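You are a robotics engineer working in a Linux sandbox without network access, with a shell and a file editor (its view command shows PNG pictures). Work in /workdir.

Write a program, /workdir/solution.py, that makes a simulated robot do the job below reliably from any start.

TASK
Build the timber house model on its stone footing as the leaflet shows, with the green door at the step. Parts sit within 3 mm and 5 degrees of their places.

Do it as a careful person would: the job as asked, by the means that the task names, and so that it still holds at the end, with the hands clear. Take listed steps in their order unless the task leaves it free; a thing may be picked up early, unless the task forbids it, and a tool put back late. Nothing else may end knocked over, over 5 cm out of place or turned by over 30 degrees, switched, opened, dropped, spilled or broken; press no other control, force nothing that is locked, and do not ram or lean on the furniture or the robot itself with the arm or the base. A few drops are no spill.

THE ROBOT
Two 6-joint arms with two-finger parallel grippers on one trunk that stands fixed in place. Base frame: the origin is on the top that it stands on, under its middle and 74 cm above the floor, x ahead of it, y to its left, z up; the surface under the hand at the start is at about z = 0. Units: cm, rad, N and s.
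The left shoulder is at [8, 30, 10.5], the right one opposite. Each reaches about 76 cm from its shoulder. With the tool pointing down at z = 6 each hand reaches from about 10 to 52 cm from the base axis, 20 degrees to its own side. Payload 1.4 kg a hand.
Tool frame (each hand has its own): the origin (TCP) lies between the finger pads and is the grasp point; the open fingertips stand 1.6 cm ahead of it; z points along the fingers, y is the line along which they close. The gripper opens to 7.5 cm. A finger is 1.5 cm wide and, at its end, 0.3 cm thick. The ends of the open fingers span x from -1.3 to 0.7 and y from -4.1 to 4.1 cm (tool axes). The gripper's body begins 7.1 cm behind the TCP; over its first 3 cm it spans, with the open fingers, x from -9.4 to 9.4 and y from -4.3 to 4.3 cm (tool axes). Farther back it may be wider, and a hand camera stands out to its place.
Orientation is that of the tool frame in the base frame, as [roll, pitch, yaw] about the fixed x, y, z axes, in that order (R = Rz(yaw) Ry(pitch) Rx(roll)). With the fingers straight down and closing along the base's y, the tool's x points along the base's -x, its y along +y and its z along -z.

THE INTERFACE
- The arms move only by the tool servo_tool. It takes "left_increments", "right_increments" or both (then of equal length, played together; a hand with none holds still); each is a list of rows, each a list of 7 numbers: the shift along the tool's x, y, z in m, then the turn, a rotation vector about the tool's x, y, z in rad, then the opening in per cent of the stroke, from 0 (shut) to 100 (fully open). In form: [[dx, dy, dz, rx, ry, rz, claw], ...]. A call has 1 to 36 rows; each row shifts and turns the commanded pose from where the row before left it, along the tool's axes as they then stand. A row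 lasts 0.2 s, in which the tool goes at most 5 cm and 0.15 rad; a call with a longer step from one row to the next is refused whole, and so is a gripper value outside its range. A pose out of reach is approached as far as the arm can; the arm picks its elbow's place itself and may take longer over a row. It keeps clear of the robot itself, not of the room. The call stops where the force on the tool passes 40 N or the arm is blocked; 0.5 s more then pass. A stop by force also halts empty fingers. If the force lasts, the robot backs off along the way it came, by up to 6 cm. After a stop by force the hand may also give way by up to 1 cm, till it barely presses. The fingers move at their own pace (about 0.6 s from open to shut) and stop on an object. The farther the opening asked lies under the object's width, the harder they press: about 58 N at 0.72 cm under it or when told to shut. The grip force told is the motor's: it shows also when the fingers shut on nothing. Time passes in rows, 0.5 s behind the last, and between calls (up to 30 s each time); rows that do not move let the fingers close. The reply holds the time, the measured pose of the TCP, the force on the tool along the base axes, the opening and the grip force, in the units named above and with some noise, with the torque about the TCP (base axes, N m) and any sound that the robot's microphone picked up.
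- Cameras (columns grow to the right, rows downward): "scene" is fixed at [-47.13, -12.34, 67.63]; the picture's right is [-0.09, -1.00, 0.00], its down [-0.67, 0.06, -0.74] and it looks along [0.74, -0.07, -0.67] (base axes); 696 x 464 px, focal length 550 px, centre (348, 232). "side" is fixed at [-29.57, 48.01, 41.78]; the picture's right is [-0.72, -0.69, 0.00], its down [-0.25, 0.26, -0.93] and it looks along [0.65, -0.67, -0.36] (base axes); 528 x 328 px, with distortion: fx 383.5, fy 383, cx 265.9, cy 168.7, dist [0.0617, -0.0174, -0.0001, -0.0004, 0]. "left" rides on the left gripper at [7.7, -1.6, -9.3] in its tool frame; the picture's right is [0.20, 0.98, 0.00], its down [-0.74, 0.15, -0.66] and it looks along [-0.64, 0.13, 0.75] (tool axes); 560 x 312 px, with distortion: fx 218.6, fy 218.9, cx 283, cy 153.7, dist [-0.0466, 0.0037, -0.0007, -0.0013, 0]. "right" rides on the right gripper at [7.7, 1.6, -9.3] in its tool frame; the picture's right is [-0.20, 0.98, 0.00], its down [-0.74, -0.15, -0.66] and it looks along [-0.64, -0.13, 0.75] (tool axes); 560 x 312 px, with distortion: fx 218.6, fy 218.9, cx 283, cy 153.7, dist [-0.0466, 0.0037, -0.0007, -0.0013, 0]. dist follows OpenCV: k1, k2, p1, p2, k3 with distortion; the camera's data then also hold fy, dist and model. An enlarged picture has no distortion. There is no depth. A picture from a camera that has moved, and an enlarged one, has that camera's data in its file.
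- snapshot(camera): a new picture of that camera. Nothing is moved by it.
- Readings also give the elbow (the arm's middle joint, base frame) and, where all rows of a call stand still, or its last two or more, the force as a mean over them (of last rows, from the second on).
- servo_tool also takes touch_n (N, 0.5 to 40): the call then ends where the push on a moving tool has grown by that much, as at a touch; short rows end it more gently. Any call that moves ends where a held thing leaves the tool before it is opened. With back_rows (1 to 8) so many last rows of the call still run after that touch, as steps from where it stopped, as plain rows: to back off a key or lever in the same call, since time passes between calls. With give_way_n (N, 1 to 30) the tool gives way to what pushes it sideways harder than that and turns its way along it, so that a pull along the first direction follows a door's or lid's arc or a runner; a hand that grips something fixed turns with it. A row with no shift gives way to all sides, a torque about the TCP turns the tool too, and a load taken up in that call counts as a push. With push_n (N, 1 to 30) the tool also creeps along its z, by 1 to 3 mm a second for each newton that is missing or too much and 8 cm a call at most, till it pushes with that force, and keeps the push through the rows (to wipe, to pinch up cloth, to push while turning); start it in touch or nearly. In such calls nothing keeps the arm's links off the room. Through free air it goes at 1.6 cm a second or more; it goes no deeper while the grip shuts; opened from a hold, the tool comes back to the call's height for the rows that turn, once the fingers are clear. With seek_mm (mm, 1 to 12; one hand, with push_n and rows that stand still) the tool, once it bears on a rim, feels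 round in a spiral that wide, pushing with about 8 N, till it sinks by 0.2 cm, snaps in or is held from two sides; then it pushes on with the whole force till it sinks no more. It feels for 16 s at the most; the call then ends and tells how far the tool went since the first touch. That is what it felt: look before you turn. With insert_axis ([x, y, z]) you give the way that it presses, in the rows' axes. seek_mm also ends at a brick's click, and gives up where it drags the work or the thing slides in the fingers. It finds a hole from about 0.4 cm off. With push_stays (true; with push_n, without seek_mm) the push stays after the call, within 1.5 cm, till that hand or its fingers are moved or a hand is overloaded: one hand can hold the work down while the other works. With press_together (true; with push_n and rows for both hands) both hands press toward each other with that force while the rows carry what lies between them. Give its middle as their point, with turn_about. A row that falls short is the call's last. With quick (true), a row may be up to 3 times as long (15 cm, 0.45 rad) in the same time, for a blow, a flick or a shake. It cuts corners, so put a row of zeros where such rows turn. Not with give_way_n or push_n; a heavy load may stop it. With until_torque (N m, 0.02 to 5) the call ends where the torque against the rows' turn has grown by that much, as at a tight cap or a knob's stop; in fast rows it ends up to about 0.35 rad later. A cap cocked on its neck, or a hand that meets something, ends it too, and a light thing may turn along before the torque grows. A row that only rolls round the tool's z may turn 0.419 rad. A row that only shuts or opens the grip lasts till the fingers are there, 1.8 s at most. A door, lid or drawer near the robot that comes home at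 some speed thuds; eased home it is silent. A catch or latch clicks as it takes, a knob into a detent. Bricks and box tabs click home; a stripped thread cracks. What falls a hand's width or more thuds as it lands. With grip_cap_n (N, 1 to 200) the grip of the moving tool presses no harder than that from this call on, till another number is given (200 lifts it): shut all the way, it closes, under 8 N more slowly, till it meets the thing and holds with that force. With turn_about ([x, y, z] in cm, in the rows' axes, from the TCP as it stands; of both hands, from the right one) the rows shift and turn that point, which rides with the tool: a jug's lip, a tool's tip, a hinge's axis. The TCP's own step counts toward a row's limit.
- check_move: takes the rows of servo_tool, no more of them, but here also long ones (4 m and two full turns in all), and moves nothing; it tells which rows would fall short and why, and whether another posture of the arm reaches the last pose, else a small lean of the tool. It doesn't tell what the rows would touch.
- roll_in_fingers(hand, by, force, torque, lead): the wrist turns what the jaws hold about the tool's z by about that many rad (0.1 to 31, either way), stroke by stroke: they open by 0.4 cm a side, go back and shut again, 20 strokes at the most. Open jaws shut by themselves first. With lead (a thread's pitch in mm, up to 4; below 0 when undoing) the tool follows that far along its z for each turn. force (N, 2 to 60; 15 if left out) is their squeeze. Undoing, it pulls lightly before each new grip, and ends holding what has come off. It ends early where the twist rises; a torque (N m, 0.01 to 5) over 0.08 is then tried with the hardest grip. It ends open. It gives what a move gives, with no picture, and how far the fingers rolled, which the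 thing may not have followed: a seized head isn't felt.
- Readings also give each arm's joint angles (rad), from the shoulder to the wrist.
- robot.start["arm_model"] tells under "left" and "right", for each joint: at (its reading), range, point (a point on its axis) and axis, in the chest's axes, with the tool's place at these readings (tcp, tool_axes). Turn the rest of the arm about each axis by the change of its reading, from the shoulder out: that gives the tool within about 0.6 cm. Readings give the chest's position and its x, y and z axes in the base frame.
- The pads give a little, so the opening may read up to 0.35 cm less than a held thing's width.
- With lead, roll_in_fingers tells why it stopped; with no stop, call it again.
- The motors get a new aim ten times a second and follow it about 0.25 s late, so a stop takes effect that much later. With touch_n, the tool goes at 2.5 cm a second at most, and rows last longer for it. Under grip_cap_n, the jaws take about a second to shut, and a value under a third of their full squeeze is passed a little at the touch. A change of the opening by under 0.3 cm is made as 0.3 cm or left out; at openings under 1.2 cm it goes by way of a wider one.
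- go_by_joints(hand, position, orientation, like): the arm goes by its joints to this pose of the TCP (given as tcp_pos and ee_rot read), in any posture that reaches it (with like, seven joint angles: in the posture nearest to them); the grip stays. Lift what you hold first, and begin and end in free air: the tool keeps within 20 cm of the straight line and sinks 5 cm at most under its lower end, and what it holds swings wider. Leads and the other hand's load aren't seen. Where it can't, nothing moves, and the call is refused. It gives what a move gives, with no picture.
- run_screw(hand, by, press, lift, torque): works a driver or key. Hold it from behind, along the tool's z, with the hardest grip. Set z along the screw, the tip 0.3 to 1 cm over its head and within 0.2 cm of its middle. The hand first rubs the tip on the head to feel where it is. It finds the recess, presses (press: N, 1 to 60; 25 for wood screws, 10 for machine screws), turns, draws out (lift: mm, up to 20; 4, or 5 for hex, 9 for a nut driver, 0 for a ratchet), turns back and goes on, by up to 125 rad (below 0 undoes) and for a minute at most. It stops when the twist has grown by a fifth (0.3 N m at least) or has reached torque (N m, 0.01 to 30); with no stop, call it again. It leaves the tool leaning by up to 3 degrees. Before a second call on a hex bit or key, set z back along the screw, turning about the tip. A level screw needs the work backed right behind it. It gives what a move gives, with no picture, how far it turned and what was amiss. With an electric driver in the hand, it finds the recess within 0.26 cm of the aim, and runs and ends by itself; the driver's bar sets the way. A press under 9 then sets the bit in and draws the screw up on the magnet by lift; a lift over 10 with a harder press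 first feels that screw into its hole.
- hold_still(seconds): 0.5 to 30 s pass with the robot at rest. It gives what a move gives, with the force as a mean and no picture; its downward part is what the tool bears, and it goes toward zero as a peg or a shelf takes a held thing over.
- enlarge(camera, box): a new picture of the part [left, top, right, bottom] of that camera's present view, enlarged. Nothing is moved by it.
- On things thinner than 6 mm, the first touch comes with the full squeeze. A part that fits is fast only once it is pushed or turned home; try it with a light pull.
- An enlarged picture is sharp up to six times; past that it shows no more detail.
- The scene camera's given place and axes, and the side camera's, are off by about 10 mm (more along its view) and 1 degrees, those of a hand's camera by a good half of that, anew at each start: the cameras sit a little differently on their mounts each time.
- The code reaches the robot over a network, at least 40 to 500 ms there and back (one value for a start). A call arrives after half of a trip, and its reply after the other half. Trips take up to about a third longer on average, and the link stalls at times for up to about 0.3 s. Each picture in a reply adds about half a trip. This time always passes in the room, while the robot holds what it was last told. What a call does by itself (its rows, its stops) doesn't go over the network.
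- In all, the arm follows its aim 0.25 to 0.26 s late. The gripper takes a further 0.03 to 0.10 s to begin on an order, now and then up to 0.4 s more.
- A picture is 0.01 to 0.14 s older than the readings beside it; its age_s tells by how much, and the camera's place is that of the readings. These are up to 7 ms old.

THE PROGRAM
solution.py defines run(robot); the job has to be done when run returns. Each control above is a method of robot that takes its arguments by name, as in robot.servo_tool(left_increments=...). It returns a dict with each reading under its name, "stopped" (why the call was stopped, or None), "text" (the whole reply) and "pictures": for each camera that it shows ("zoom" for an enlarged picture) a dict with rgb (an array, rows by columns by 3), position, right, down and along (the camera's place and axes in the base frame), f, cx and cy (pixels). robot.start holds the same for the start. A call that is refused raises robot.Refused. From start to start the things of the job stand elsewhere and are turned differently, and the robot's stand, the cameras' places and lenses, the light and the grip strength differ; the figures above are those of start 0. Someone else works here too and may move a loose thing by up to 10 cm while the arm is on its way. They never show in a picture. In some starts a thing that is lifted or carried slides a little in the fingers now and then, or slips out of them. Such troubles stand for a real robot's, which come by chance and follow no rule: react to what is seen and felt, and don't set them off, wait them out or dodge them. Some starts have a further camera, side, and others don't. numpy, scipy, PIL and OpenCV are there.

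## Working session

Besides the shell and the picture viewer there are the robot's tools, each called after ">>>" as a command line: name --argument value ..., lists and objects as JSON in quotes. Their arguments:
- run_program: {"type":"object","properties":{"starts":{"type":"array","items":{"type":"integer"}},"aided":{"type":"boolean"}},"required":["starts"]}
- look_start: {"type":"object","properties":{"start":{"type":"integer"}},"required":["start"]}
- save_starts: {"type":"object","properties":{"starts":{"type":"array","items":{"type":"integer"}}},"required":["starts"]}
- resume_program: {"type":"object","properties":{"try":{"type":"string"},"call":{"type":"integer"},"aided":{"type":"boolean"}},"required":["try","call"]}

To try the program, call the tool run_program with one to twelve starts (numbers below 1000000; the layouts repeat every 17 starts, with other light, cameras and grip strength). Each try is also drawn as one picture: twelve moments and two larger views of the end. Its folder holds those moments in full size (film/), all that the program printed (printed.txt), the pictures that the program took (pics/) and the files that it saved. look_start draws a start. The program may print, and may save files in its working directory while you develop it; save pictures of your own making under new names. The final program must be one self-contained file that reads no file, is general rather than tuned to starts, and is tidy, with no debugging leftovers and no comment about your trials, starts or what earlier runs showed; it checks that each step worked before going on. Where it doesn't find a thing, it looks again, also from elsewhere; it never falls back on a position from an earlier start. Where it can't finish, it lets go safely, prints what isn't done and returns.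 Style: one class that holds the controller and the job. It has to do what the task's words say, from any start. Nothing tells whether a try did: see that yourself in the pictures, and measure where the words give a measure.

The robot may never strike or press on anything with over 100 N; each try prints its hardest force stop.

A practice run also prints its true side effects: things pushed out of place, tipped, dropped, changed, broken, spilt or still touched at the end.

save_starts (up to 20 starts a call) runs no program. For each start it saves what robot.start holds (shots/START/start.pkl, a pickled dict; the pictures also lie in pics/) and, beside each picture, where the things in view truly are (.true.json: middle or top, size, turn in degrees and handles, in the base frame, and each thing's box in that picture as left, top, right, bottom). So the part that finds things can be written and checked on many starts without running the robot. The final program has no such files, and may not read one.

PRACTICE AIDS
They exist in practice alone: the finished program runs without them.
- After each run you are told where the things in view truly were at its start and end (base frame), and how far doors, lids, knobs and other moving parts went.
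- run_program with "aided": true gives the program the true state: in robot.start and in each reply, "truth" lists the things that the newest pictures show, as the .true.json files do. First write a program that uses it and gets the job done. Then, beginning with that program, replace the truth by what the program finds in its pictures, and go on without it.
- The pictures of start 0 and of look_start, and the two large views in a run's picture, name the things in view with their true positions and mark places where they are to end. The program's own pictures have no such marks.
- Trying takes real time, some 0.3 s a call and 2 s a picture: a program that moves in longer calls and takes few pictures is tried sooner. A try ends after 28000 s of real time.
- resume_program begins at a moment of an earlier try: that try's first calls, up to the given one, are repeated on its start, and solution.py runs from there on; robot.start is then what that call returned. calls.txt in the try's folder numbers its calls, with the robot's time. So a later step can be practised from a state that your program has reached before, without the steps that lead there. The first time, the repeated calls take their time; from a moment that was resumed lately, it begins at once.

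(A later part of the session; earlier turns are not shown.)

```bash
cd /workdir && ls && wc -l src/*.py exp/dbg.py && cat src/a_math.py
```

```text
dev.py
exp
mk
mont.py
pics
py
runs
shots
solution.py
src
start0
v
  412 src/a_math.py
  165 src/b_pic.py
  275 src/c_filter.py
  215 src/d_move.py
  289 src/e_find.py
   83 src/f_plan.py
  150 src/g_job.py
  106 exp/dbg.py
 1695 total
"""Build the timber house model with two arms and their cameras.

The parts are known solids. A Kalman filter fits their edges to the pictures and so
estimates both where they are and how far the arms' readings are off. Each part is
looked at, picked with a grasp that also suits its place, lined up by eye, lowered
and checked. Units: cm, rad, N.
"""
import itertools
from types import SimpleNamespace as Record

import cv2
import numpy as np
from scipy.linalg import block_diag
from scipy.ndimage import distance_transform_edt, gaussian_filter1d, maximum_filter, maximum_filter1d
from scipy.sparse.csgraph import dijkstra
from scipy.spatial import ConvexHull
from scipy.spatial.distance import cdist
from scipy.spatial.transform import Rotation

DEG = np.pi / 180


# ---------------------------------------------------------------- rigid motions

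def turn(axis, angle):
    angle = np.asarray(angle, float)
    pose = np.zeros(angle.shape + (4, 4)) + np.eye(4)
    i, j = (axis + 1) % 3, (axis + 2) % 3
    pose[..., i, i] = pose[..., j, j] = np.cos(angle)
    pose[..., j, i], pose[..., i, j] = np.sin(angle), -np.sin(angle)
    return pose


def shift(x=0.0, y=0.0, z=0.0):
    offset = np.stack(np.broadcast_arrays(x, y, z), -1)
    pose = np.zeros(offset.shape[:-1] + (4, 4)) + np.eye(4)
    pose[..., :3, 3] = offset
    return pose


def frame(axes, origin=(0, 0, 0)):
    """The pose whose x, y and z axes lie nearest to the three given ones."""
    left, _, right = np.linalg.svd(np.transpose(axes))
    pose = shift(*origin)
    pose[:3, :3] = left @ right
    return pose


def inv(pose):
    return np.linalg.inv(pose)


def apply(pose, points):
    return points @ np.swapaxes(pose[..., :3, :3], -1, -2) + pose[..., None, :3, 3]


def from_twist(twist):
    pose = shift(*twist[:3])
    pose[:3, :3] = Rotation.from_rotvec(twist[3:]).as_matrix()
    return pose


def to_twist(pose):
    return np.r_[pose[:3, 3], Rotation.from_matrix(pose[:3, :3]).as_rotvec()]


def adjoint(pose):
    """Takes a small twist in the pose's own axes to the base frame."""
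    rotation = pose[:3, :3]
    lever = np.cross(pose[:3, 3], rotation.T).T
    return np.block([[rotation, lever], [np.zeros((3, 3)), rotation]])


def unit(vectors):
    return vectors / np.maximum(np.linalg.norm(vectors, axis=-1, keepdims=True), 1e-9)


# ---------------------------------------------------------------- the robot

JOINT_AXES = (2, 1, 1, 1, 0, 2)
JOINT_OFFSETS = shift(np.array([0, 2, 0, -6, 0, 0]), 0, np.array([0, 0, 26.4, 24.5, 7.4, 0]))
TCP = shift(4.4, 0, 16.62)
LOWER = np.array([-2.583, -1.536, 0.035, -1.536, -1.536, -2.059])
UPPER = np.array([2.583, 2.059, 3.054, 1.536, 1.536, 2.059])
FRICTION = np.array([0.006, 0.010, 0.012, 0.005, 0.010, 0.010])  # how far a joint trails its aim
LEAD = np.array([0.0035, 0.010, 0.0055, 0.005, 0.005, 0.0045])  # by how much its aim must lead a moving joint
LEAD_BIAS = np.array([0, -0.003, 0.0045, -0.004, 0, 0])
SIDEWAYS = np.array([True, False, False, False, True, True])    # the joints that rest in a plumb move
LINK_MASSES = np.array([0, 1.47, 0.98, 0.47, 0.4, 0.7])
LINK_CENTRES = np.array([[0, 0, 0], [0, 0, 13], [-5, 0, 12], [0, 0, 5], [0, 0, 2], [0.5, 0, 6]])
LEVERS = np.array([40, 40, 35, 22, 18, 10])                     # how far the hand moves for a joint's turn
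PARKED = np.array([0, -0.35, 1.3, 1.45, 0, 0])
MARGIN = 2.0                                                    # kept around the arm on its way
OVERHANG = 16                                                   # how far the hands go beyond the things
STROKE = 7.5
ROW_UNITS = np.array([100, 100, 100, 1, 1, 1])

# What the filter learns of an arm, six numbers each: (expected value, spread).
ARM_ERRORS = (
    ([0, 0.005, 0, 0, 0, 0], [0.015, 0.025, 0.025, 0.045, 0.045, 0.045]),        # joint zeros
    ([0, 0.0012, 0.0004, 0.006, 0.013, 0], [1e-4, 1e-3, 1e-3, 6e-3, 0.01, 1e-4]),  # sag per N m
    ([0.45, 0.07, 0.05, 0.1, 0.08, 0.14], [0.15, 0.06, 0.06, 0.1, 0.08, 0.1]),  # play per lag
    ([0] * 6, [0.001, 0.001, 0.0012, 0.0015, 0.0015, 0.0015]),                  # the rest
    ([0, 0, 0, 0, -0.012, 0], [0.9, 0.5, 0.35, 0.009, 0.013, 0.002]),           # shoulder's place
    ([0] * 6, [0.45, 0.45, 0.9, 0.01, 0.01, 0.01]),                             # camera's mount
)

# The robot's bulk as balls (x, y, z, radius), link by link.
LINK_BALLS = (
    [(0, 0, -6, 4.6), (2, 0, 0, 4.8)],
    [(0, 0, z, 3.8) for z in (5, 9, 13, 17, 21)] + [(0, 0, 26.4, 5)],
    [(-4, 0, 3, 4.8), (-6, 0, 24.5, 4.5)] + [(-6, 0, z, 3.7) for z in (7, 11, 15, 19)],
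    [(-3.5, 0, 2, 3.8), (-5, 0, 7.4, 4.2)],
    [(0, 0, 0, 4)],
)
HAND_BALLS = ([(x, y, -7.5, 1.7) for x in (-8.4, -5.8, -3.2, -0.6) for y in (-3.4, -1.1, 1.1, 3.4)]
              + [(-4.4, 0, z, 3.4) for z in (-11, -14)] + [(-8.4, 0, -9.8, 1.8)]
              + [(x, 0, -11.8, 1.3) for x in (0, 2, 4, 6)])
FINGER_ROWS = ((1.3, -0.9, 0.3), (0.7, -1.5, 0.36), (0, -2.2, 0.46), (-0.8, -3, 0.6),  # z, far x, radius
               (-1.8, -4, 0.8), (-3, -5.4, 1), (-4.5, -8, 1.3), (-6, -9.6, 1.5))
FINGER_BALLS = np.array([(x, r, z, r) for z, far, r in FINGER_ROWS
                         for x in np.linspace(0.7 - r, far + r, 2 + int((0.7 - far - 2 * r) / (1.3 * r)))])
STAND_BALLS = np.array([(0, 0, 2, 5), (0, 0, 8, 4), (-13, 0, 65, 7.5)]  # the mast and the arms' feet
                       + [(max(-0.38 * (z - 8), -15), 0, z, 2.7) for z in range(12, 61, 3)]
                       + [(x, y0 + y, -0.8, 2.3) for x in (4, 8) for y0 in (-30, 30) for y in (-8.5, -6, 6, 8.5)])


def link_poses(angles):
    """The six links in the shoulder's frame; the angles may come in any array of sixes."""
    poses, pose = [], np.eye(4)
    for k, axis in enumerate(JOINT_AXES):
        pose = pose @ JOINT_OFFSETS[k] @ turn(axis, angles[..., k])
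        poses.append(pose)
    return np.stack(poses, -3)


def forward(angles):
    return link_poses(angles)[..., 5, :, :] @ TCP


def inverse(pose):
    """Joint angles for tool poses in the shoulder's frame; nan where out of reach."""
    upper, fore, bend = 26.4, np.hypot(24.5, 6), np.arctan2(6, 24.5)
    wrist = (pose @ inv(TCP))[..., :3, 3]
    pan = np.arctan2(wrist[..., 1], wrist[..., 0])
    rest = turn(2, -pan) @ pose
    pitch = np.arctan2(rest[..., 0, 2], rest[..., 2, 2]) % (2 * np.pi)
    out = np.hypot(wrist[..., 0], wrist[..., 1]) - 2 - 7.4 * np.sin(pitch)
    up = wrist[..., 2] - 7.4 * np.cos(pitch)
    cosine = (out ** 2 + up ** 2 - upper ** 2 - fore ** 2) / (2 * upper * fore)
    elbow = np.arccos(np.where(np.abs(cosine) < 1, cosine, np.nan))
    lean = np.arctan2(out, up) - np.arctan2(fore * np.sin(elbow), upper + fore * cosine)
    return np.stack([pan, lean, elbow + bend, pitch - lean - elbow - bend,
                     -np.arcsin(np.clip(rest[..., 1, 2], -1, 1)),
                     np.arctan2(rest[..., 1, 0], rest[..., 1, 1])], -1)


def joint_room(angles):
    """How far the angles are from joint limits and from a straight or locked arm."""
    room = np.minimum(angles - LOWER, UPPER - angles) - [0, 0, 0.45, 0, 0.2, 0]
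    wrist = link_poses(angles)[..., 4, :2, 3]
    off_axis = (wrist[..., 0] * np.cos(angles[..., 0]) + wrist[..., 1] * np.sin(angles[..., 0]) - 9) / 20
    return np.nan_to_num(np.minimum(room.min(-1), off_axis), nan=-1)


def gravity_torques(angles):
    poses = link_poses(angles)
    centres = apply(poses, LINK_CENTRES[:, None])[..., 0, :]
    torques = []
    for k, axis in enumerate(JOINT_AXES):
        lever = LINK_MASSES[k:] @ (centres[..., k:, :] - poses[..., k, None, :3, 3])
        torques.append((np.cross(lever, [0, 0, -0.0981]) * poses[..., k, :3, axis]).sum(-1))
    return np.stack(torques, -1)


# ---------------------------------------------------------------- the parts

CREAM, BLACK, PINE, BROWN, RED, WHITE, GREEN, GREY = range(8)
PAINTS = (  # hue, least and most brightness, tolerance
    ((1, 0.92, 0.785), 18, 250, 0.035), ((1, 0.97, 0.97), 0, 48, 0.12),
    ((1, 0.77, 0.48), 18, 255, 0.06), ((1, 0.58, 0.32), 6, 190, 0.06),
    ((1, 0.25, 0.22), 6, 190, 0.13), ((1, 0.99, 0.97), 75, 255, 0.035),
    ((0.35, 1, 0.5), 12, 160, 0.15), ((1, 1, 1), 28, 255, 0.04))


def box(x0, x1, y0, y1, z0, z1):
    return np.array(list(itertools.product((x0, x1), (y0, y1), (z0, z1))), float)


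def block(half_x, half_y, z0, z1, x=0.0):
    return box(x - half_x, x + half_x, -half_y, half_y, z0, z1)


def prism(axis, start, end, outline):
    return np.array([np.insert(np.array(p, float), axis, t) for p in outline for t in (start, end)])


def rod(x, *rings):
    return np.array([(x + r * np.cos(a), r * np.sin(a), z) for z, r in rings
                     for a in np.arange(12) * np.pi / 6])


def footing_solids():
    solids = [(block(4.97, 8, 0.8, 2), CREAM)]
    for side in (-1, 1):
        span = (0, 6 * side - 1.03, 6 * side + 1.03)
        solids.append((box(7.03 * side, 10 * side, -8, 8, 0.8, 2), CREAM))
        solids.append((prism(*span, [(s * y, z) for s in (-1, 1)
                                     for y, z in ((2.96, 0.8), (2.96, 1.86), (2.85, 2))]), CREAM))
        solids += [(prism(*span, [(8 * s, 0.8), (8 * s, 2), (5.15 * s, 2), (5.04 * s, 1.86),
                                  (5.04 * s, 0.8)]), CREAM) for s in (-1, 1)]
    return solids + [(block(10, 8, 0, 0.8), BLACK), (box(-1.78, 1.78, -7.38, -5.82, 2, 2.5), PINE)]


def post_solids():
    lip = [(-1, 0), (-0.355, 0), (-0.355, 7.65), (-0.5, 7.8), (-1, 7.8)]
    corner = np.vstack([box(0.355, 1, 0.355, 1, 0, 7.65), box(0.5, 1, 0.5, 1, 7.8, 7.8)[::2]])
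    return [(box(-1, 0.5, -1, 0.5, 0, 7.8), BROWN), (prism(0, 0.5, 1, lip), BROWN),
            (prism(1, 0.5, 1, lip), BROWN), (corner, BROWN),
            (rod(0, (7.8, 0.355), (9.45, 0.355), (9.8, 0.2)), PINE)]


def wall_solids(half_length, half_window, *windows):
    return [(block(half_length, 0.3, 0, 6.5), RED)] + [
        (block(half_window, 0.305, 2.74, 5.11, x), GREY) for x in windows]


def gable_solids():
    return [(block(1, 5.8, 0, 1.2), BROWN), (block(0.4, 0.65, 1.2, 3.45), RED)] + [
        (prism(0, -0.4, 0.4, [(0.65 * s, 1.2), (5.8 * s, 1.2), (0.8 * s, 4.7), (0.65 * s, 4.55)]), RED)
        for s in (-1, 1)]


def roof_solids():
    return [(block(8.6, 0.9, 5, 6.4), BLACK)] + [
        (prism(0, -8.6, 8.6, [(6.88 * s, 0), (7.2 * s, 0.47), (0.9 * s, 5.03), (0.6 * s, 4.53)]), BLACK)
        for s in (-1, 1)]


def rack_solids():
    cuts = [-9.75] + [y + 0.38 * s for y in SLOTS for s in (-1, 1)] + [9.75]
    return [(block(4.5, 9.75, 0, 0.6), PINE)] + [
        (box(-4.5, 4.5, a, b, 0.6, 2.55), PINE) for a, b in zip(cuts[::2], cuts[1::2])]


SLOTS = (-8.25, -2.75, 2.75, 8.25)
SOLIDS = {  # each thing as convex solids with their paints; the origin is the middle of its foot
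    "footing": footing_solids(),
    "post": post_solids(),
    "end wall": wall_solids(3.425, 1.115, 0),
    "window wall": wall_solids(5.425, 1.0, -2.33, 2.33),
    "door wall": wall_solids(5.425, 1.12, -3.2, 3.2) + [(block(1.41, 0.305, 0.01, 5.36), GREY),
                                                        (block(1.1, 0.31, 0.02, 5.05), GREEN)],
    "plate": [(block(7.6, 0.985, 0, 1), PINE)] + [(rod(x, (-0.005, 0.41), (1.005, 0.41)), BLACK)
                                                  for x in (-6, 6)],
    "gable": gable_solids(),
    "ridge beam": [(block(7.8, 0.6, 0.62, 2), PINE), (block(5.55, 0.6, 0, 0.62), PINE),
                   (block(0.4, 0.4, 2, 5.2), PINE)],
    "roof": roof_solids(),
    "chimney": [(block(1.1, 1.1, 0, 3), WHITE), (block(0.46, 0.46, -0.005, 3.005), BLACK)],
    "rack": rack_solids(),
    "full rack": rack_solids() + [(box(-3.425, 3.425, y - 0.3, y + 0.3, 0.6, 7.1), RED) for y in SLOTS],
    "leaflet": [(prism(0, -21, 21, [(-9.65, 0), (-9.35, 0), (5.95, 26.5), (5.65, 26.5)]), WHITE),
                (block(21, 9.65, 0, 0.3), WHITE),
                (prism(0, -13, 13, [(-9.2, 0.3), (9.65, 0.3), (1, 18)]), WHITE)],
}


def depths(shape, points):
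    """For each point and solid: how far outside of it the point lies (at least)."""
    return np.maximum.reduceat(points @ shape.planes[:, :3].T + shape.planes[:, 3], shape.first, axis=-1)


def make_shape(kind):
    """The faces of a thing, and points along its edges."""
    planes, paints, points, ways, lengths = [], [], [], [], []
    for corners, paint in SOLIDS[kind]:
        faces = np.unique(ConvexHull(corners).equations.round(6), axis=0)
        planes.append(faces)
        paints += [paint] * len(faces)
        on_face = np.abs(corners @ faces[:, :3].T + faces[:, 3]) < 1e-4
        for i, j in itertools.combinations(range(len(corners)), 2):
            if (on_face[i] & on_face[j]).sum() >= 2:
                edge = corners[j] - corners[i]
                count = int(np.clip(round(np.linalg.norm(edge) / 0.25), 1, 60))
                points += list(corners[i] + np.outer(np.arange(count) + 0.5, edge / count))
                ways += [unit(edge)] * count
                lengths += [np.linalg.norm(edge)] * count
    corners = np.vstack([c for c, _ in SOLIDS[kind]])
    sizes = [len(p) for p in planes]
    shape = Record(planes=np.vstack(planes), first=np.cumsum([0] + sizes[:-1]), paints=np.array(paints),
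                   solid=np.repeat(np.arange(len(sizes)), sizes), corners=corners,
                   solids=SOLIDS[kind], low=corners.min(0), high=corners.max(0))
    shape.middle, shape.radius = (shape.low + shape.high) / 2, np.linalg.norm(shape.high - shape.low) / 2

    # Keep only edges that show: not those buried, or where two solids of one paint lie flush.
    points, ways, lengths = np.array(points), np.array(ways), np.array(lengths)
    across = unit(np.cross(ways, [0.31, 0.52, 0.79]))
    around = np.arange(24)[:, None, None] * np.pi / 12
    depth = depths(shape, points + 0.003 * (across * np.cos(around) + np.cross(ways, across) * np.sin(around)))
    inside, paint = depth.min(-1) < 0, shape.paints[shape.first][depth.argmin(-1)]
    mixed = np.where(inside, paint, -1).max(0) > np.where(inside, paint, 99).min(0)
    shows = np.flatnonzero((inside.sum(0) < 24) & ((inside.sum(0) != 12) | mixed))
    shows = shows[np.sort(np.unique((points[shows] * 20).round(), axis=0, return_index=True)[1])]
    shape.points, shape.ways, shape.lengths = points[shows], ways[shows], lengths[shows]
    shape.steps = shape.lengths / np.clip((shape.lengths / 0.25).round(), 1, 60)
    shape.skin = shape.points[np.unique((shape.points / 1.2).round(), axis=0, return_index=True)[1]]
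    if kind == "footing":  # the sockets' walls lie in deep shade
        upright = np.abs(shape.planes[:, 2]) < 0.1
        shape.paints[upright & (np.abs(shape.planes[:, 3]) < 7.5) & (shape.paints == CREAM)] = BLACK
    return shape


SHAPES = {kind: make_shape(kind) for kind in SOLIDS}
FALLEN = {"gable": [(1, 99.7)], "roof": [(0, 136.6), (1, 90), (0, 180)], "footing": [], "leaflet": [],
          "rack": [], "full rack": []}


def fallen_rests(kind):
    """The ways in which a thing can lie when it does not stand upright."""
    shape = SHAPES[kind]
    tipped = [turn(axis, angle * DEG) @ shift(*-shape.middle) for axis, angle in FALLEN.get(kind, [(0, 90)])]
    return [shift(z=-apply(pose, shape.corners)[:, 2].min()) @ pose for pose in tipped]


def cast(scene, rays):
    """Where rays from the origin first meet the scene, a list of (shape, pose)."""
    hit = Record(depth=np.full(len(rays), 1e3), paint=np.full(len(rays), -1), normal=np.zeros((len(rays), 3)))
    headings = unit(rays)
    for shape, pose in scene:
        middle = pose[:3, :3] @ shape.middle + pose[:3, 3]
        near = np.flatnonzero(middle @ middle - (headings @ middle) ** 2 < shape.radius ** 2)
        if not len(near):
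            continue
        normals = shape.planes[:, :3] @ pose[:3, :3].T
        slope = rays[near] @ normals.T + 1e-12
        reach = (normals @ pose[:3, 3] - shape.planes[:, 3]) / slope
        entering = np.where(slope < 0, reach, -1e9)
        enter = np.maximum.reduceat(entering, shape.first, axis=1)
        leave = np.minimum.reduceat(np.where(slope > 0, reach, 1e9), shape.first, axis=1)
        enter[(enter > leave) | (enter < 0)] = 1e9
        nearer = enter.min(1) < hit.depth[near]
        near, enter = near[nearer], enter[nearer]
        face = np.where(shape.solid == enter.argmin(1)[:, None], entering[nearer], -1e9).argmax(1)
        hit.depth[near], hit.paint[near], hit.normal[near] = enter.min(1), shape.paints[face], normals[face]
    return hit


def distance(scene, points, limit=9.0):
    """How far the points are from the scene at least, up to the limit."""
    flat = points.reshape(-1, 3)
    least = np.full(len(flat), limit)
    for shape, pose in scene:
        middle = pose[:3, :3] @ shape.middle + pose[:3, 3]
        near = np.flatnonzero(((flat - middle) ** 2).sum(1) < (shape.radius + limit) ** 2)
        local = apply(inv(pose), flat[near])
        rough = np.linalg.norm(np.maximum(np.abs(local - shape.middle) - shape.high + shape.middle, 0), axis=1)
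        close = rough < least[near]
        fine = depths(shape, local[close]).min(-1)
        near = near[close]
        least[near] = np.minimum(least[near], np.where(fine > 0, np.maximum(fine, rough[close]), fine))
    return least.reshape(points.shape[:-1])


# ---------------------------------------------------------------- the job

STEPS = [(kind, shift(x, y, z) @ turn(2, yaw * DEG)) for kind, x, y, z, yaw in (  # in the footing's frame
    ("post", -6, 4, 0.8, 270), ("post", 6, 4, 0.8, 180), ("post", -6, -4, 0.8, 0), ("post", 6, -4, 0.8, 90),
    ("window wall", 0, 4, 2, 0), ("end wall", -6, 0, 2, 90), ("end wall", 6, 0, 2, 90),
    ("door wall", 0, -4, 2, 0), ("plate", 0, 4, 8.6, 0), ("plate", 0, -4, 8.6, 0),
    ("gable", -6, 0, 9.6, 0), ("gable", 6, 0, 9.6, 0), ("ridge beam", 0, 0, 12.45, 0),
    ("roof", 0, 0, 9.45, 0), ("chimney", 0, 0, 15.85, 0))]
TIP = np.array([-0.3, 0, 1.3])  # the middle of the fingertips


def make_part(symmetry, passes, enters, *grips, skews=(0,)):
    """How a part is handled.

    It looks the same so many times in a turn. Coming down to its place, it passes the top of what is
    around it at one height and enters its fit at another. Each grip gives the part's axis along which
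    the fingers close, its width there, and places for the fingertips, the best first.
    """
    grasps = []
    for axis, width, places in grips:
        closing = (turn(2, np.pi / 2), np.eye(4), turn(0, np.pi / 2))[axis]
        for place, skew, flip, tilt in itertools.product(places, skews, (0, 180), np.arange(0, 360, 7.5) * DEG):
            pose = shift(*place) @ closing @ shift(z=0.55 * abs(np.sin(tilt))) @ turn(2, (flip + skew) * DEG)
            drawback = 0.08 * np.linalg.norm(np.subtract(place, places[0])) + 0.1 * abs(skew)
            grasps.append((pose @ turn(1, tilt) @ shift(*-TIP), width, drawback, skew == 0))
    poses, widths, drawbacks, square = map(np.array, zip(*grasps))
    return Record(turns=turn(2, np.arange(symmetry) * 2 * np.pi / symmetry), passes=passes, enters=enters,
                  grasps=poses, widths=widths, drawbacks=drawbacks, square=square)


def along_x(offsets, *heights):
    return [(x, 0, z) for z in heights for offset in (0, *offsets) for x in {offset, -offset}]


PARTS = {
    "post": make_part(1, 1.2, 1.2, *[(axis, 2, along_x([], 4.8, 6)) for axis in (0, 1)]),
    "end wall": make_part(2, 8.6, 6.6, (1, 0.6, along_x([1], 4.2, 2.8))),
    "window wall": make_part(2, 8.6, 6.6, (1, 0.6, along_x([2.5], 4.2, 2.7))),
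    "door wall": make_part(2, 8.6, 6.6, (1, 0.6, along_x([2.5], 4.2, 2.7))),
    "plate": make_part(2, 2, 2, (1, 1.97, along_x([2, 4], 0.5))),
    "gable": make_part(2, 1, 1, (0, 0.8, [(0, y, 1.9) for y in (0, -1.2, 1.2)])),
    "ridge beam": make_part(2, 1.85, 1.85, (1, 1.2, along_x([2, 4], 0.8))),
    "roof": make_part(2, 8.2, 3.6, (1, 1.8, along_x([2.5, 5], 5.55)), skews=(0, -15, 15)),
    "chimney": make_part(4, 1.8, 1.8, *[(axis, 2.2, along_x([], 1, 1.5)) for axis in (0, 1)]),
}
HOVER = 1.8      # how far above its first obstacle a hand or part arrives
LEEWAY = 1.8     # how much wider than a part the fingers open
GRIP_FORCE = 35
```

```bash
cd /workdir && cat src/b_pic.py src/c_filter.py
```

```text
# ---------------------------------------------------------------- pictures

def paint_table():
    """How well each colour, in steps of four, fits each paint."""
    colours = np.stack(np.meshgrid(*[np.arange(2, 256, 4.0)] * 3, indexing="ij"), -1).reshape(-1, 3)
    size = np.linalg.norm(colours, axis=1)
    fits = []
    for hue, least, most, tolerance in PAINTS:
        brightness = np.clip(colours @ hue / np.dot(hue, hue), least, most)
        miss = np.linalg.norm(colours - np.outer(brightness, hue), axis=1)
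        fits.append(np.exp(-0.5 * (miss / (4 + tolerance * size)) ** 2))
    return np.stack(fits, -1).astype(np.float32)


PAINT_FIT = paint_table()
PAINT_SHARE = PAINT_FIT ** 2 / (0.7 * PAINT_FIT ** 2 + 0.01 + (PAINT_FIT ** 2 @ [0.3, 0.3, 0.3, 0.3, 0.3, 0, 0, 1])[:, None])
CL = 15
AW = 1
REACH = 24                                    # how far from an expected edge it is sought, px
OFFSETS = np.arange(-REACH, REACH + 0.1, 0.5)


def colour_index(rgb):
    level = np.clip(rgb, 0, 255).astype(np.int32) >> 2
    return (level[..., 0] << 12) + (level[..., 1] << 6) + level[..., 2]


def project(view, points):
    return view.centre + view.focal * points[..., :2] / np.maximum(points[..., 2:], 0.1)


def rays_through(view, pixels):
    return np.c_[(pixels - view.centre) / view.focal, np.ones(len(pixels))]


def in_sight(view, points, border=3):
    """Which points (camera frame) are in the picture and not behind the robot."""
    pixels = project(view, points)
    size = np.array(view.rgb.shape[1::-1])
    within = (points[..., 2] > 2) & (pixels > border).all(-1) & (pixels < size - 1 - border).all(-1)
    column, row = np.moveaxis(np.clip(pixels, 0, size - 1).astype(int), -1, 0)
    return within & (view.robot_depth[row, column] > points[..., 2])


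def ball_depths(view, balls):
    """A picture of how near the balls (camera frame) come."""
    depth = np.full(view.rgb.shape[:2], 1e3, np.float32)
    for ball in balls[np.argsort(-balls[:, 2])]:
        centre, radius = ball[:3], ball[3]
        pixel = project(view, centre)
        if centre[2] > radius + 1 and np.abs(pixel).max() < 3000:
            size = view.focal * radius * np.linalg.norm(centre) / centre[2] ** 2 + 2
            cv2.circle(depth, pixel.astype(int), int(size), float(centre[2] - radius - 1.5), -1)
    return depth


def edge_points(view, scene, wanted, coarse):
    """Points on those edges of the wanted things of a scene (camera frame) that should show clearly."""
    found = []
    for index in wanted:
        shape, pose = scene[index]
        points = apply(pose, shape.points)
        stride = int(max(1, 4 * coarse * points[:, 2].mean() / (0.25 * view.focal)))
        pick = np.arange(0, len(points), stride)
        pick = pick[in_sight(view, points[pick])]
        found.append(np.c_[points[pick], shape.ways[pick] @ pose[:3, :3].T, shape.steps[pick] * stride,
                           shape.lengths[pick], np.full(len(pick), index)])
    found = np.vstack(found)
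    found = found[cast(scene, found[:, :3] / found[:, 2:3]).depth > found[:, 2] - 0.04]
    points, ways, steps, lengths = found[:, :3], found[:, 3:6], found[:, 6], found[:, 7]
    pixels = project(view, points)
    along = (project(view, points + 0.01 * ways) - pixels) * 100
    normals = unit(along)[:, ::-1] * [-1, 1]
    sides = [cast(scene, rays_through(view, pixels + gap * coarse * normals)) for gap in (-2.2, -0.4, 0.4, 2.2)]

    def alike(a, b):
        smooth = ((a.normal * b.normal).sum(1) > 0.5) & (np.abs(a.depth - b.depth) < 1)
        return (a.paint == b.paint) & (smooth | (a.paint < 0))

    keep = alike(*sides[:2]) & alike(*sides[2:]) & ~alike(*sides[1:3])
    weights = np.minimum(2 * steps / np.clip(lengths, 0.8, 5),
                         np.minimum(steps * np.linalg.norm(along, axis=1) / (8 * coarse), 0.7))
    return Record(points=points[keep], pixels=pixels[keep], normals=normals[keep], weights=weights[keep],
                  paints=np.c_[sides[1].paint, sides[2].paint][keep], thing=found[keep, 8].astype(int))


def edge_profiles(view, edges, coarse):
    """Across each edge point: how much each place looks like that edge, and where steps in colour lie."""
    image = view.rgb.astype(np.float32)
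    if coarse > 1:
        image = cv2.GaussianBlur(image, (0, 0), 0.6 * coarse)
    line = edges.pixels[:, None] + coarse * OFFSETS[:, None] * edges.normals[:, None]
    colours = 0
    for aside in (-1.5, 0, 1.5):
        places = (line + aside * coarse * edges.normals[:, None, ::-1] * [1, -1]).astype(np.float32)
        colours += cv2.remap(image, places, None, cv2.INTER_CUBIC, borderMode=cv2.BORDER_REPLICATE) / 3
    slope = 2 * np.linalg.norm(gaussian_filter1d(colours, 2, axis=1, order=1, mode="nearest"), axis=2)
    likeness = np.minimum(slope / (2.5 + 0.05 * colours.max(2)), 1) ** 2
    index = colour_index(colours)
    for side, way in ((0, -1), (1, 1)):
        own, other = edges.paints[:, side, None], edges.paints[:, 1 - side, None]
        fit = np.where(own >= 0, PAINT_FIT[index, own], 1 - 0.7 * PAINT_FIT[index, other] * (other != WHITE))
        beside = np.clip(np.arange(len(OFFSETS)) + way * np.array([[3], [6]]), 0, len(OFFSETS) - 1)
        likeness *= 0.1 + 0.9 * np.sqrt(fit[:, beside].max(1))
    before, after = np.roll(slope, 1, 1), np.roll(slope, -1, 1)
    peaks = (slope >= before) & (slope > after)
    peaks[:, [0, -1]] = False
    fraction = 0.5 * (before - after) / np.minimum(before - 2 * slope + after, -1e-6)
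    return likeness * peaks, OFFSETS + 0.5 * np.clip(fraction, -1, 1)


def best_shifts(modes, likeness, weights, random):
    """Random search for the mix of modes (px per spread) that lays the most points on their edges."""
    rows = np.arange(len(modes))[:, None]
    mean, spread = np.zeros(modes.shape[1]), np.eye(modes.shape[1]) * 1.2
    for _ in range(9):
        tries = mean[:, None] + spread @ random.normal(size=(len(mean), 500))
        blur = np.clip(0.3 * np.sqrt(((modes @ spread) ** 2).sum(1).mean()), 0.8, 4)
        wide = gaussian_filter1d(maximum_filter1d(likeness, int(2 * blur) * 2 + 1, axis=1), 2 * blur, axis=1)
        column = np.clip((modes @ tries + REACH) * 2 + 0.5, 0, len(OFFSETS) - 1).astype(int)
        best = tries[:, np.argsort(0.5 * (tries ** 2).sum(0) - 2 * weights @ wide[rows, column])[:30]]
        mean = best.mean(1)
        spread = np.linalg.cholesky(0.7 * np.atleast_2d(np.cov(best)) + 0.2 * spread @ spread.T)
    return mean


def paint_evidence(view, paint, scene):
    """For each pixel, how likely it shows this paint and whether it counts: it doesn't on the known scene."""
    grey = (PAINT_FIT[colour_index(view.rgb), GREY] > 0.5) & (view.rgb.min(-1) > 60) & (view.robot_depth > 900)
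    table = np.median(np.vstack([view.rgb[grey], [120] * 3]), axis=0)
    index = colour_index(view.rgb * (table.mean() / table))
    if paint == WHITE:  # white is told from the grey table by its brightness alone
        brighter = np.log(view.rgb.mean(-1) / table.mean() + 0.01)
        share = np.sqrt(PAINT_FIT[index, GREY]) * np.clip(0.3 + 1.5 * brighter, 0, 1)
        share = cv2.morphologyEx(share, cv2.MORPH_CLOSE, np.ones((CL, CL)))  # print and holes count as white
    else:
        share = PAINT_SHARE[index, paint]
    evidence = np.dstack([share, np.ones_like(share)]).astype(np.float32)
    for shape, pose in scene:
        for corners, _ in shape.solids:
            corners = apply(pose, corners)
            if corners[:, 2].min() > 1:
                cv2.fillConvexPoly(evidence, cv2.convexHull(project(view, corners).round().astype(np.int32)), (0, 0))
    return evidence


def level_cuts(shape, rest, cell):
    """Level cuts through a thing at rest as (height, paint, kernel): positive in that paint, negative around it."""
    half = int((np.linalg.norm(apply(rest, shape.corners)[:, :2], axis=1).max() + 2) / cell)
    size = 2 * half + 1
    y, x = (np.mgrid[:3 * size, :3 * size].reshape(2, -1) - 1.5 * size + 0.5) * cell / 3
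    top = cast([(shape, shift(z=-900) @ rest)], np.c_[x, y, np.full(len(x), -900)] / 900)
    cuts = []
    for paint in set(top.paint) - {-1, GREY}:
        heights = np.hstack([apply(rest, corners)[:, 2] for corners, own in shape.solids if own == paint])
        for height in np.linspace(heights.max() - 0.3, heights.min() + 0.3, min(1 + int(np.ptp(heights) / 2.2), 4)):
            area = ((top.paint == paint) & (top.depth < 900 - height)).reshape(size, 3, size, 3).mean((1, 3))
            if area.any():
                around = maximum_filter(area > 0, 2 * int(1.5 / cell) + 3) & ~maximum_filter(area > 0.4, 3)
                weight = min(np.sqrt(area.sum()) * cell, 6)
                cuts.append((height, paint, weight * (area / area.sum() - AW * around / around.sum())))
    total = sum(kernel.clip(0).sum() for _, _, kernel in cuts)
    return [(height, paint, (kernel / total).astype(np.float32)) for height, paint, kernel in cuts]


# ---------------------------------------------------------------- the builder

# Spreads of a pose: x, y, z in cm, then turns about these axes.
ON_TABLE = np.array([0.5, 0.5, 0.002, 1e-4, 1e-4, 0.1])
IN_SLOT = np.array([0.4, 0.03, 0.01, 0.01, 0.001, 0.008])
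IN_HAND = np.array([0.15, 0.03, 0.15, 0.012, 0.03, 0.012])
SET_DOWN = np.array([0.1, 0.1, 0.1, 0.015, 0.015, 0.02])
STOCK = {"footing": 1, "roof": 1, "plate": 2, "ridge beam": 1, "leaflet": 1, "end wall": 2, "window wall": 1,
         "door wall": 1, "gable": 2, "post": 4, "chimney": 1}
ALIKE = {"post": (0, 30, 60), "chimney": (0, 30, 60), "leaflet": (0, 180)}  # turns that paints alone do not tell


class HouseBuilder:
    def __init__(self, robot):
        self.robot = robot
        self.random = np.random.default_rng(0)
        self.cov = np.zeros((0, 0))
        self.things = []
        self.stances = []  # those of earlier views that are still in use
        self.arms = [self.make_arm("left", 1), self.make_arm("right", -1)]
        self.cameras = {arm.name: arm for arm in self.arms}
        for name in sorted(set(robot.start["pictures"]) & {"scene", "side"}):
            picture = robot.start["pictures"][name]
            self.cameras[name] = Record(
                name=name, errors=np.zeros(6), at=self.add_states([1, 1, 2, 0.018, 0.018, 0.018]), lens=picture,
                mount=frame([picture[axis] for axis in ("right", "down", "along")], picture["position"]))
        self.fixed = list(self.cameras.values())[2:]
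        self.take_readings(robot.start, fresh=True)
        self.headroom = 26.5  # the hands stay this high until all things are found
        self.mark_bounds()

    def make_arm(self, name, side):
        expected, spread = np.concatenate(ARM_ERRORS, axis=1)
        mount = frame([[0.203 * side, 0.979, 0], [-0.739, 0.153 * side, -0.657], [-0.643, 0.134 * side, 0.754]],
                      (7.7, -1.6 * side, -9.3))
        return Record(name=name, side=side, shoulder=shift(6, 30 * side, 10.5), mount=mount, errors=expected,
                      at=self.add_states(spread), lens=self.robot.start["pictures"][name], claw=100, held=None,
                      stance=None, leads=[], sinks=[0])

    # ------------------------------------------------------------ what is known, and how well

    def add_states(self, spread):
        at = slice(len(self.cov), len(self.cov) + len(spread))
        self.cov = block_diag(self.cov, np.diag(np.square(spread)))
        return at

    def add_thing(self, kind, pose=np.eye(4), spread=ON_TABLE):
        thing = Record(kind=kind, shape=SHAPES[kind], at=self.add_states(spread), goal=None, studied=False)
        self.things.append(thing)
        self.attach(thing, None, pose, spread)
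        return thing

    def remove(self, item):
        """Strike a thing or a kept stance from the filter."""
        self.things = [t for t in self.things if t is not item]
        self.stances = [s for s in self.stances if s is not item]
        self.cov = np.delete(np.delete(self.cov, item.at, 0), item.at, 1)
        for later in self.things + self.stances:
            if later.at.start > item.at.start:
                later.at = slice(later.at.start - 6, later.at.stop - 6)

    def keep(self, view):
        """Keep a view for use after its arm has moved on: it gets small errors of its own."""
        view.stance = Record(**vars(view.stance), errors=np.zeros(6), at=self.add_states([0.12] * 3 + [0.003] * 3))
        self.stances.append(view.stance)
        return view

    def attach(self, thing, parent, pose, spread, pivot=None):
        """From now on the thing goes with the parent: the table (None), another thing or an arm."""
        thing.parent, thing.local = parent, pose
        thing.pivot = shift(*pose[:3, 3]) if pivot is None else pivot
        self.cov[thing.at, :] = self.cov[:, thing.at] = 0
        self.doubt(thing, spread)

    def doubt(self, thing, spread):
        self.cov[thing.at, thing.at] += np.diag(np.square(spread))

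    def belief(self):
        return (self.cov.copy(), [(c, c.errors.copy()) for c in [*self.cameras.values(), *self.stances]],
                [(t, vars(t).copy()) for t in self.things])

    def restore(self, belief):
        self.cov = belief[0].copy()
        for camera, errors in belief[1]:
            camera.errors = errors.copy()
        for thing, fields in belief[2]:
            vars(thing).update(fields)

    def correct(self, change):
        for camera in [*self.cameras.values(), *self.stances]:
            camera.errors = camera.errors + change[camera.at]
        for thing in self.things:
            thing.local = thing.pivot @ from_twist(change[thing.at]) @ inv(thing.pivot) @ thing.local

    def take_readings(self, reply, fresh=False):
        """Note how the arms stand; fresh, where that is also what they are told to hold."""
        for arm in self.arms:
            pose = shift(*reply[arm.name + "_tcp_pos"])
            pose[:3, :3] = Rotation.from_euler("xyz", reply[arm.name + "_ee_rot"]).as_matrix()
            read = inverse(inv(arm.shoulder) @ pose)
            if fresh is True or fresh is arm:
                arm.aim, arm.command = read, forward(read)
            if arm.stance:
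                self.forget(arm, np.abs(read - arm.stance.read).max() / 0.15)
            arm.stance = Record(read=read, torque=gravity_torques(read), gap=reply[arm.name + "_finger_gap"],
                                lag=np.clip(read - arm.aim, -1.3 * FRICTION, 1.3 * FRICTION))
            arm.force = np.array(reply[arm.name + "_force"])

    def forget(self, arm, amount):
        """The small errors that follow no rule change as the arm moves."""
        rest, kept = np.arange(18, 24), np.exp(-amount)
        arm.errors[rest] *= kept
        rest += arm.at.start
        self.cov[rest, :] *= kept
        self.cov[:, rest] *= kept
        self.cov[rest, rest] += (1 - kept ** 2) * np.square(ARM_ERRORS[3][1])

    def shoulder(self, arm):
        return arm.shoulder @ from_twist(arm.errors[24:30])

    def angles(self, arm, stance=None):
        """The true joint angles."""
        stance = stance or arm.stance
        zero, sag, play, rest = arm.errors[:24].reshape(4, 6)
        return stance.read + zero + sag * stance.torque + play * stance.lag + rest

    def locate(self, item, stance=None):
        """The pose of a thing or an arm's tool, and its twist for each of the filter's numbers."""
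        slopes = np.zeros((6, len(self.cov)))
        if item is None:
            return np.eye(4), slopes
        if hasattr(item, "shoulder"):
            stance, shoulder = stance or item.stance, self.shoulder(item)
            links = shoulder @ link_poses(self.angles(item, stance))
            axes = links[range(6), :3, JOINT_AXES]
            twists = np.vstack([np.cross(links[:, :3, 3], axes).T, axes.T])
            slopes[:, item.at][:, :30] = np.hstack([twists, twists * stance.torque, twists * stance.lag, twists,
                                                    adjoint(shoulder)])
            return links[5] @ TCP, slopes
        pose, slopes = self.locate(item.parent)
        slopes[:, item.at] = adjoint(pose @ item.pivot)
        return pose @ item.local, slopes

    def pose(self, item):
        return self.locate(item)[0]

    def viewpoint(self, camera, stance=None):
        pose, slopes = self.locate(camera if hasattr(camera, "shoulder") else None, stance)
        pose = pose @ camera.mount @ from_twist(camera.errors[-6:])
        slopes[:, camera.at][:, -6:] = adjoint(pose)
        if hasattr(stance, "errors"):
            pose = pose @ from_twist(stance.errors)
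            slopes[:, stance.at] = adjoint(pose)
        return pose, slopes

    def vagueness(self, slopes, point):
        """The spread along each axis of a point that moves with these slopes."""
        moves = slopes[:3] + np.cross(slopes[3:].T, point).T
        return np.sqrt(((moves @ self.cov) * moves).sum(1))

    def scene(self, without=(), seen_from=np.eye(4)):
        return [(t.shape, inv(seen_from) @ self.pose(t)) for t in self.things if not any(t is w for w in without)]

    def balls(self, arm, angles, gap):
        """Centres and radii of the balls that make up an arm, fingers first."""
        links = self.shoulder(arm) @ link_poses(angles)
        lens = arm.mount @ from_twist(arm.errors[-6:]) @ [0, 0, -1.2, 1]
        finger = FINGER_BALLS + [0, gap / 2, 0, 0]
        hand = np.vstack([finger, finger * [1, -1, 1, 1], [*lens[:3], 2.1], HAND_BALLS])
        groups = [(links[..., 5, :, :] @ TCP, hand)]
        groups += [(links[..., k, :, :], np.array(LINK_BALLS[k])) for k in range(4, -1, -1)]
        return (np.concatenate([apply(pose, balls[:, :3]) for pose, balls in groups], -2),
                np.concatenate([balls[:, 3] for _, balls in groups]))

    def standing_balls(self, arm):
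        return np.column_stack(self.balls(arm, self.angles(arm), arm.stance.gap))

    # ------------------------------------------------------------ seeing

    def make_view(self, camera, picture, balls=None):
        view = Record(camera=camera, stance=getattr(camera, "stance", None), rgb=picture["rgb"],
                      focal=picture["f"], centre=np.array([picture["cx"], picture["cy"]]) - 0.5)
        if balls is None:
            balls = np.vstack([STAND_BALLS] + [self.standing_balls(arm) for arm in self.arms])
        balls[:, :3] = apply(inv(self.viewpoint(camera)[0]), balls[:, :3])
        view.robot_depth = ball_depths(view, balls)
        return view

    def pixel_slopes(self, view, points, directions, owners):
        """How points (camera frame) of things move in the picture along directions, for each filter number."""
        pose, own = self.viewpoint(view.camera, view.stance)
        push = np.c_[directions, -(directions * points[:, :2]).sum(1) / points[:, 2]] * view.focal / points[:, 2:]
        push = push @ pose[:3, :3].T
        wrench = np.c_[push, np.cross(apply(pose, points), push)]
        slopes = np.zeros((len(points), len(self.cov)))
        for index in set(owners):
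            slopes[owners == index] = wrench[owners == index] @ (self.locate(self.things[index])[1] - own)
        return slopes

    def evidence(self, view, wanted, cov):
        """The edges of the wanted things in a view, at a scale that suits the doubt."""
        pose = self.viewpoint(view.camera, view.stance)[0]
        scene = self.scene(seen_from=pose)
        coarse = 1.0
        while True:
            edges = edge_points(view, scene, wanted, coarse)
            if len(edges.points) < 4:
                return None
            slopes = self.pixel_slopes(view, edges.points, edges.normals, edges.thing) / coarse
            doubt = np.percentile(np.sqrt(((slopes @ cov) * slopes).sum(1)), 90)
            if doubt < 0.4 * REACH or coarse > 1:
                break
            coarse = min(doubt / (0.35 * REACH), 4)
        likeness, places = edge_profiles(view, edges, coarse)
        grounded = (apply(pose, edges.points)[:, 2] < 0.15) & (edges.paints.min(1) < 0)
        noise = 0.35 ** 2 + (0.012 * view.focal / coarse / edges.points[:, 2]) ** 2
        plain = edges.paints[:, 0] != edges.paints[:, 1]
        return Record(slopes=slopes, likeness=likeness, places=places, thing=edges.thing,
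                      weights=edges.weights * np.where(grounded, 0.3, 1), noise=noise * np.where(grounded, 4, 1),
                      telling=np.where(plain, 1, 0.4), coarse=np.full(len(slopes), coarse))

    def fit(self, views, things=None):
        """Fit the things and the cameras to the views.

        Each thing is left with .shown, how much of its edges should show, and .match, the share that does.
        """
        wanted = [k for k, t in enumerate(self.things) if things is None or any(t is w for w in things)]
        for index in wanted:
            self.things[index].shown = self.things[index].match = 0.0
        prior, cov, moved = inv(self.cov), self.cov, np.zeros(len(self.cov))
        for attempt in range(5):
            found = [e for e in (self.evidence(view, wanted, cov) for view in views) if e]
            if not found:
                return
            edges = Record(**{key: np.concatenate([vars(e)[key] for e in found]) for key in vars(found[0])})
            step = self.search(edges, cov)
            rows = np.arange(len(edges.slopes))
            for gate in (2.5, 1.8, 1.3, 1.1, 1.1):
                gate = gate * np.sqrt(edges.noise + 0.88)
                misses = edges.places - (edges.slopes @ step)[:, None]
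                scores = edges.likeness * np.exp(-0.5 * (misses / gate[:, None]) ** 2)
                nearest = scores.argmax(1)
                weights = edges.weights * scores[rows, nearest] / edges.noise
                weights /= 1 + misses[rows, nearest] ** 2 / (4 * edges.noise)
                gained = edges.slopes.T @ (weights[:, None] * edges.slopes)
                step = np.linalg.solve(prior + gained,
                                       edges.slopes.T @ (weights * edges.places[rows, nearest]) - prior @ moved)
            self.correct(step)
            moved += step
            cov = inv(prior + gained / 4)
            if np.abs(edges.slopes @ step).max() < 3 and edges.coarse.max() == 1:
                break
        cov = inv(prior + gained)
        self.cov = (cov + cov.T) / 2
        hits = [np.minimum(2 * (edges.likeness * np.exp(-0.5 * ((misses - aside) / gate[:, None]) ** 2)).max(1), 1)
                for aside in (0, -10, -5, 5, 10)]
        chance = 0.8 * np.mean(hits[1:], axis=0)
        for index in wanted:
            weights = edges.weights * edges.telling * (edges.thing == index)
            thing = self.things[index]
            thing.shown = weights @ (1 - chance)
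            thing.match = weights @ (hits[0] - chance) / max(thing.shown, 1e-6)

    def search(self, edges, cov):
        """A first guess at the correction, where the doubt spans more than a pixel or so."""
        root = np.linalg.cholesky((cov + cov.T) / 2)
        pick = slice(None, None, 1 + len(edges.slopes) // 500)
        modes, weights = edges.slopes[pick] @ root, edges.weights[pick] * pick.step
        power, ways = np.linalg.eigh(modes.T @ (weights[:, None] * modes))
        ways = ways[:, power > 15][:, -14:]
        if not ways.size:
            return np.zeros(len(cov))
        return root @ ways @ best_shifts(modes @ ways, edges.likeness[pick], weights, self.random)
```

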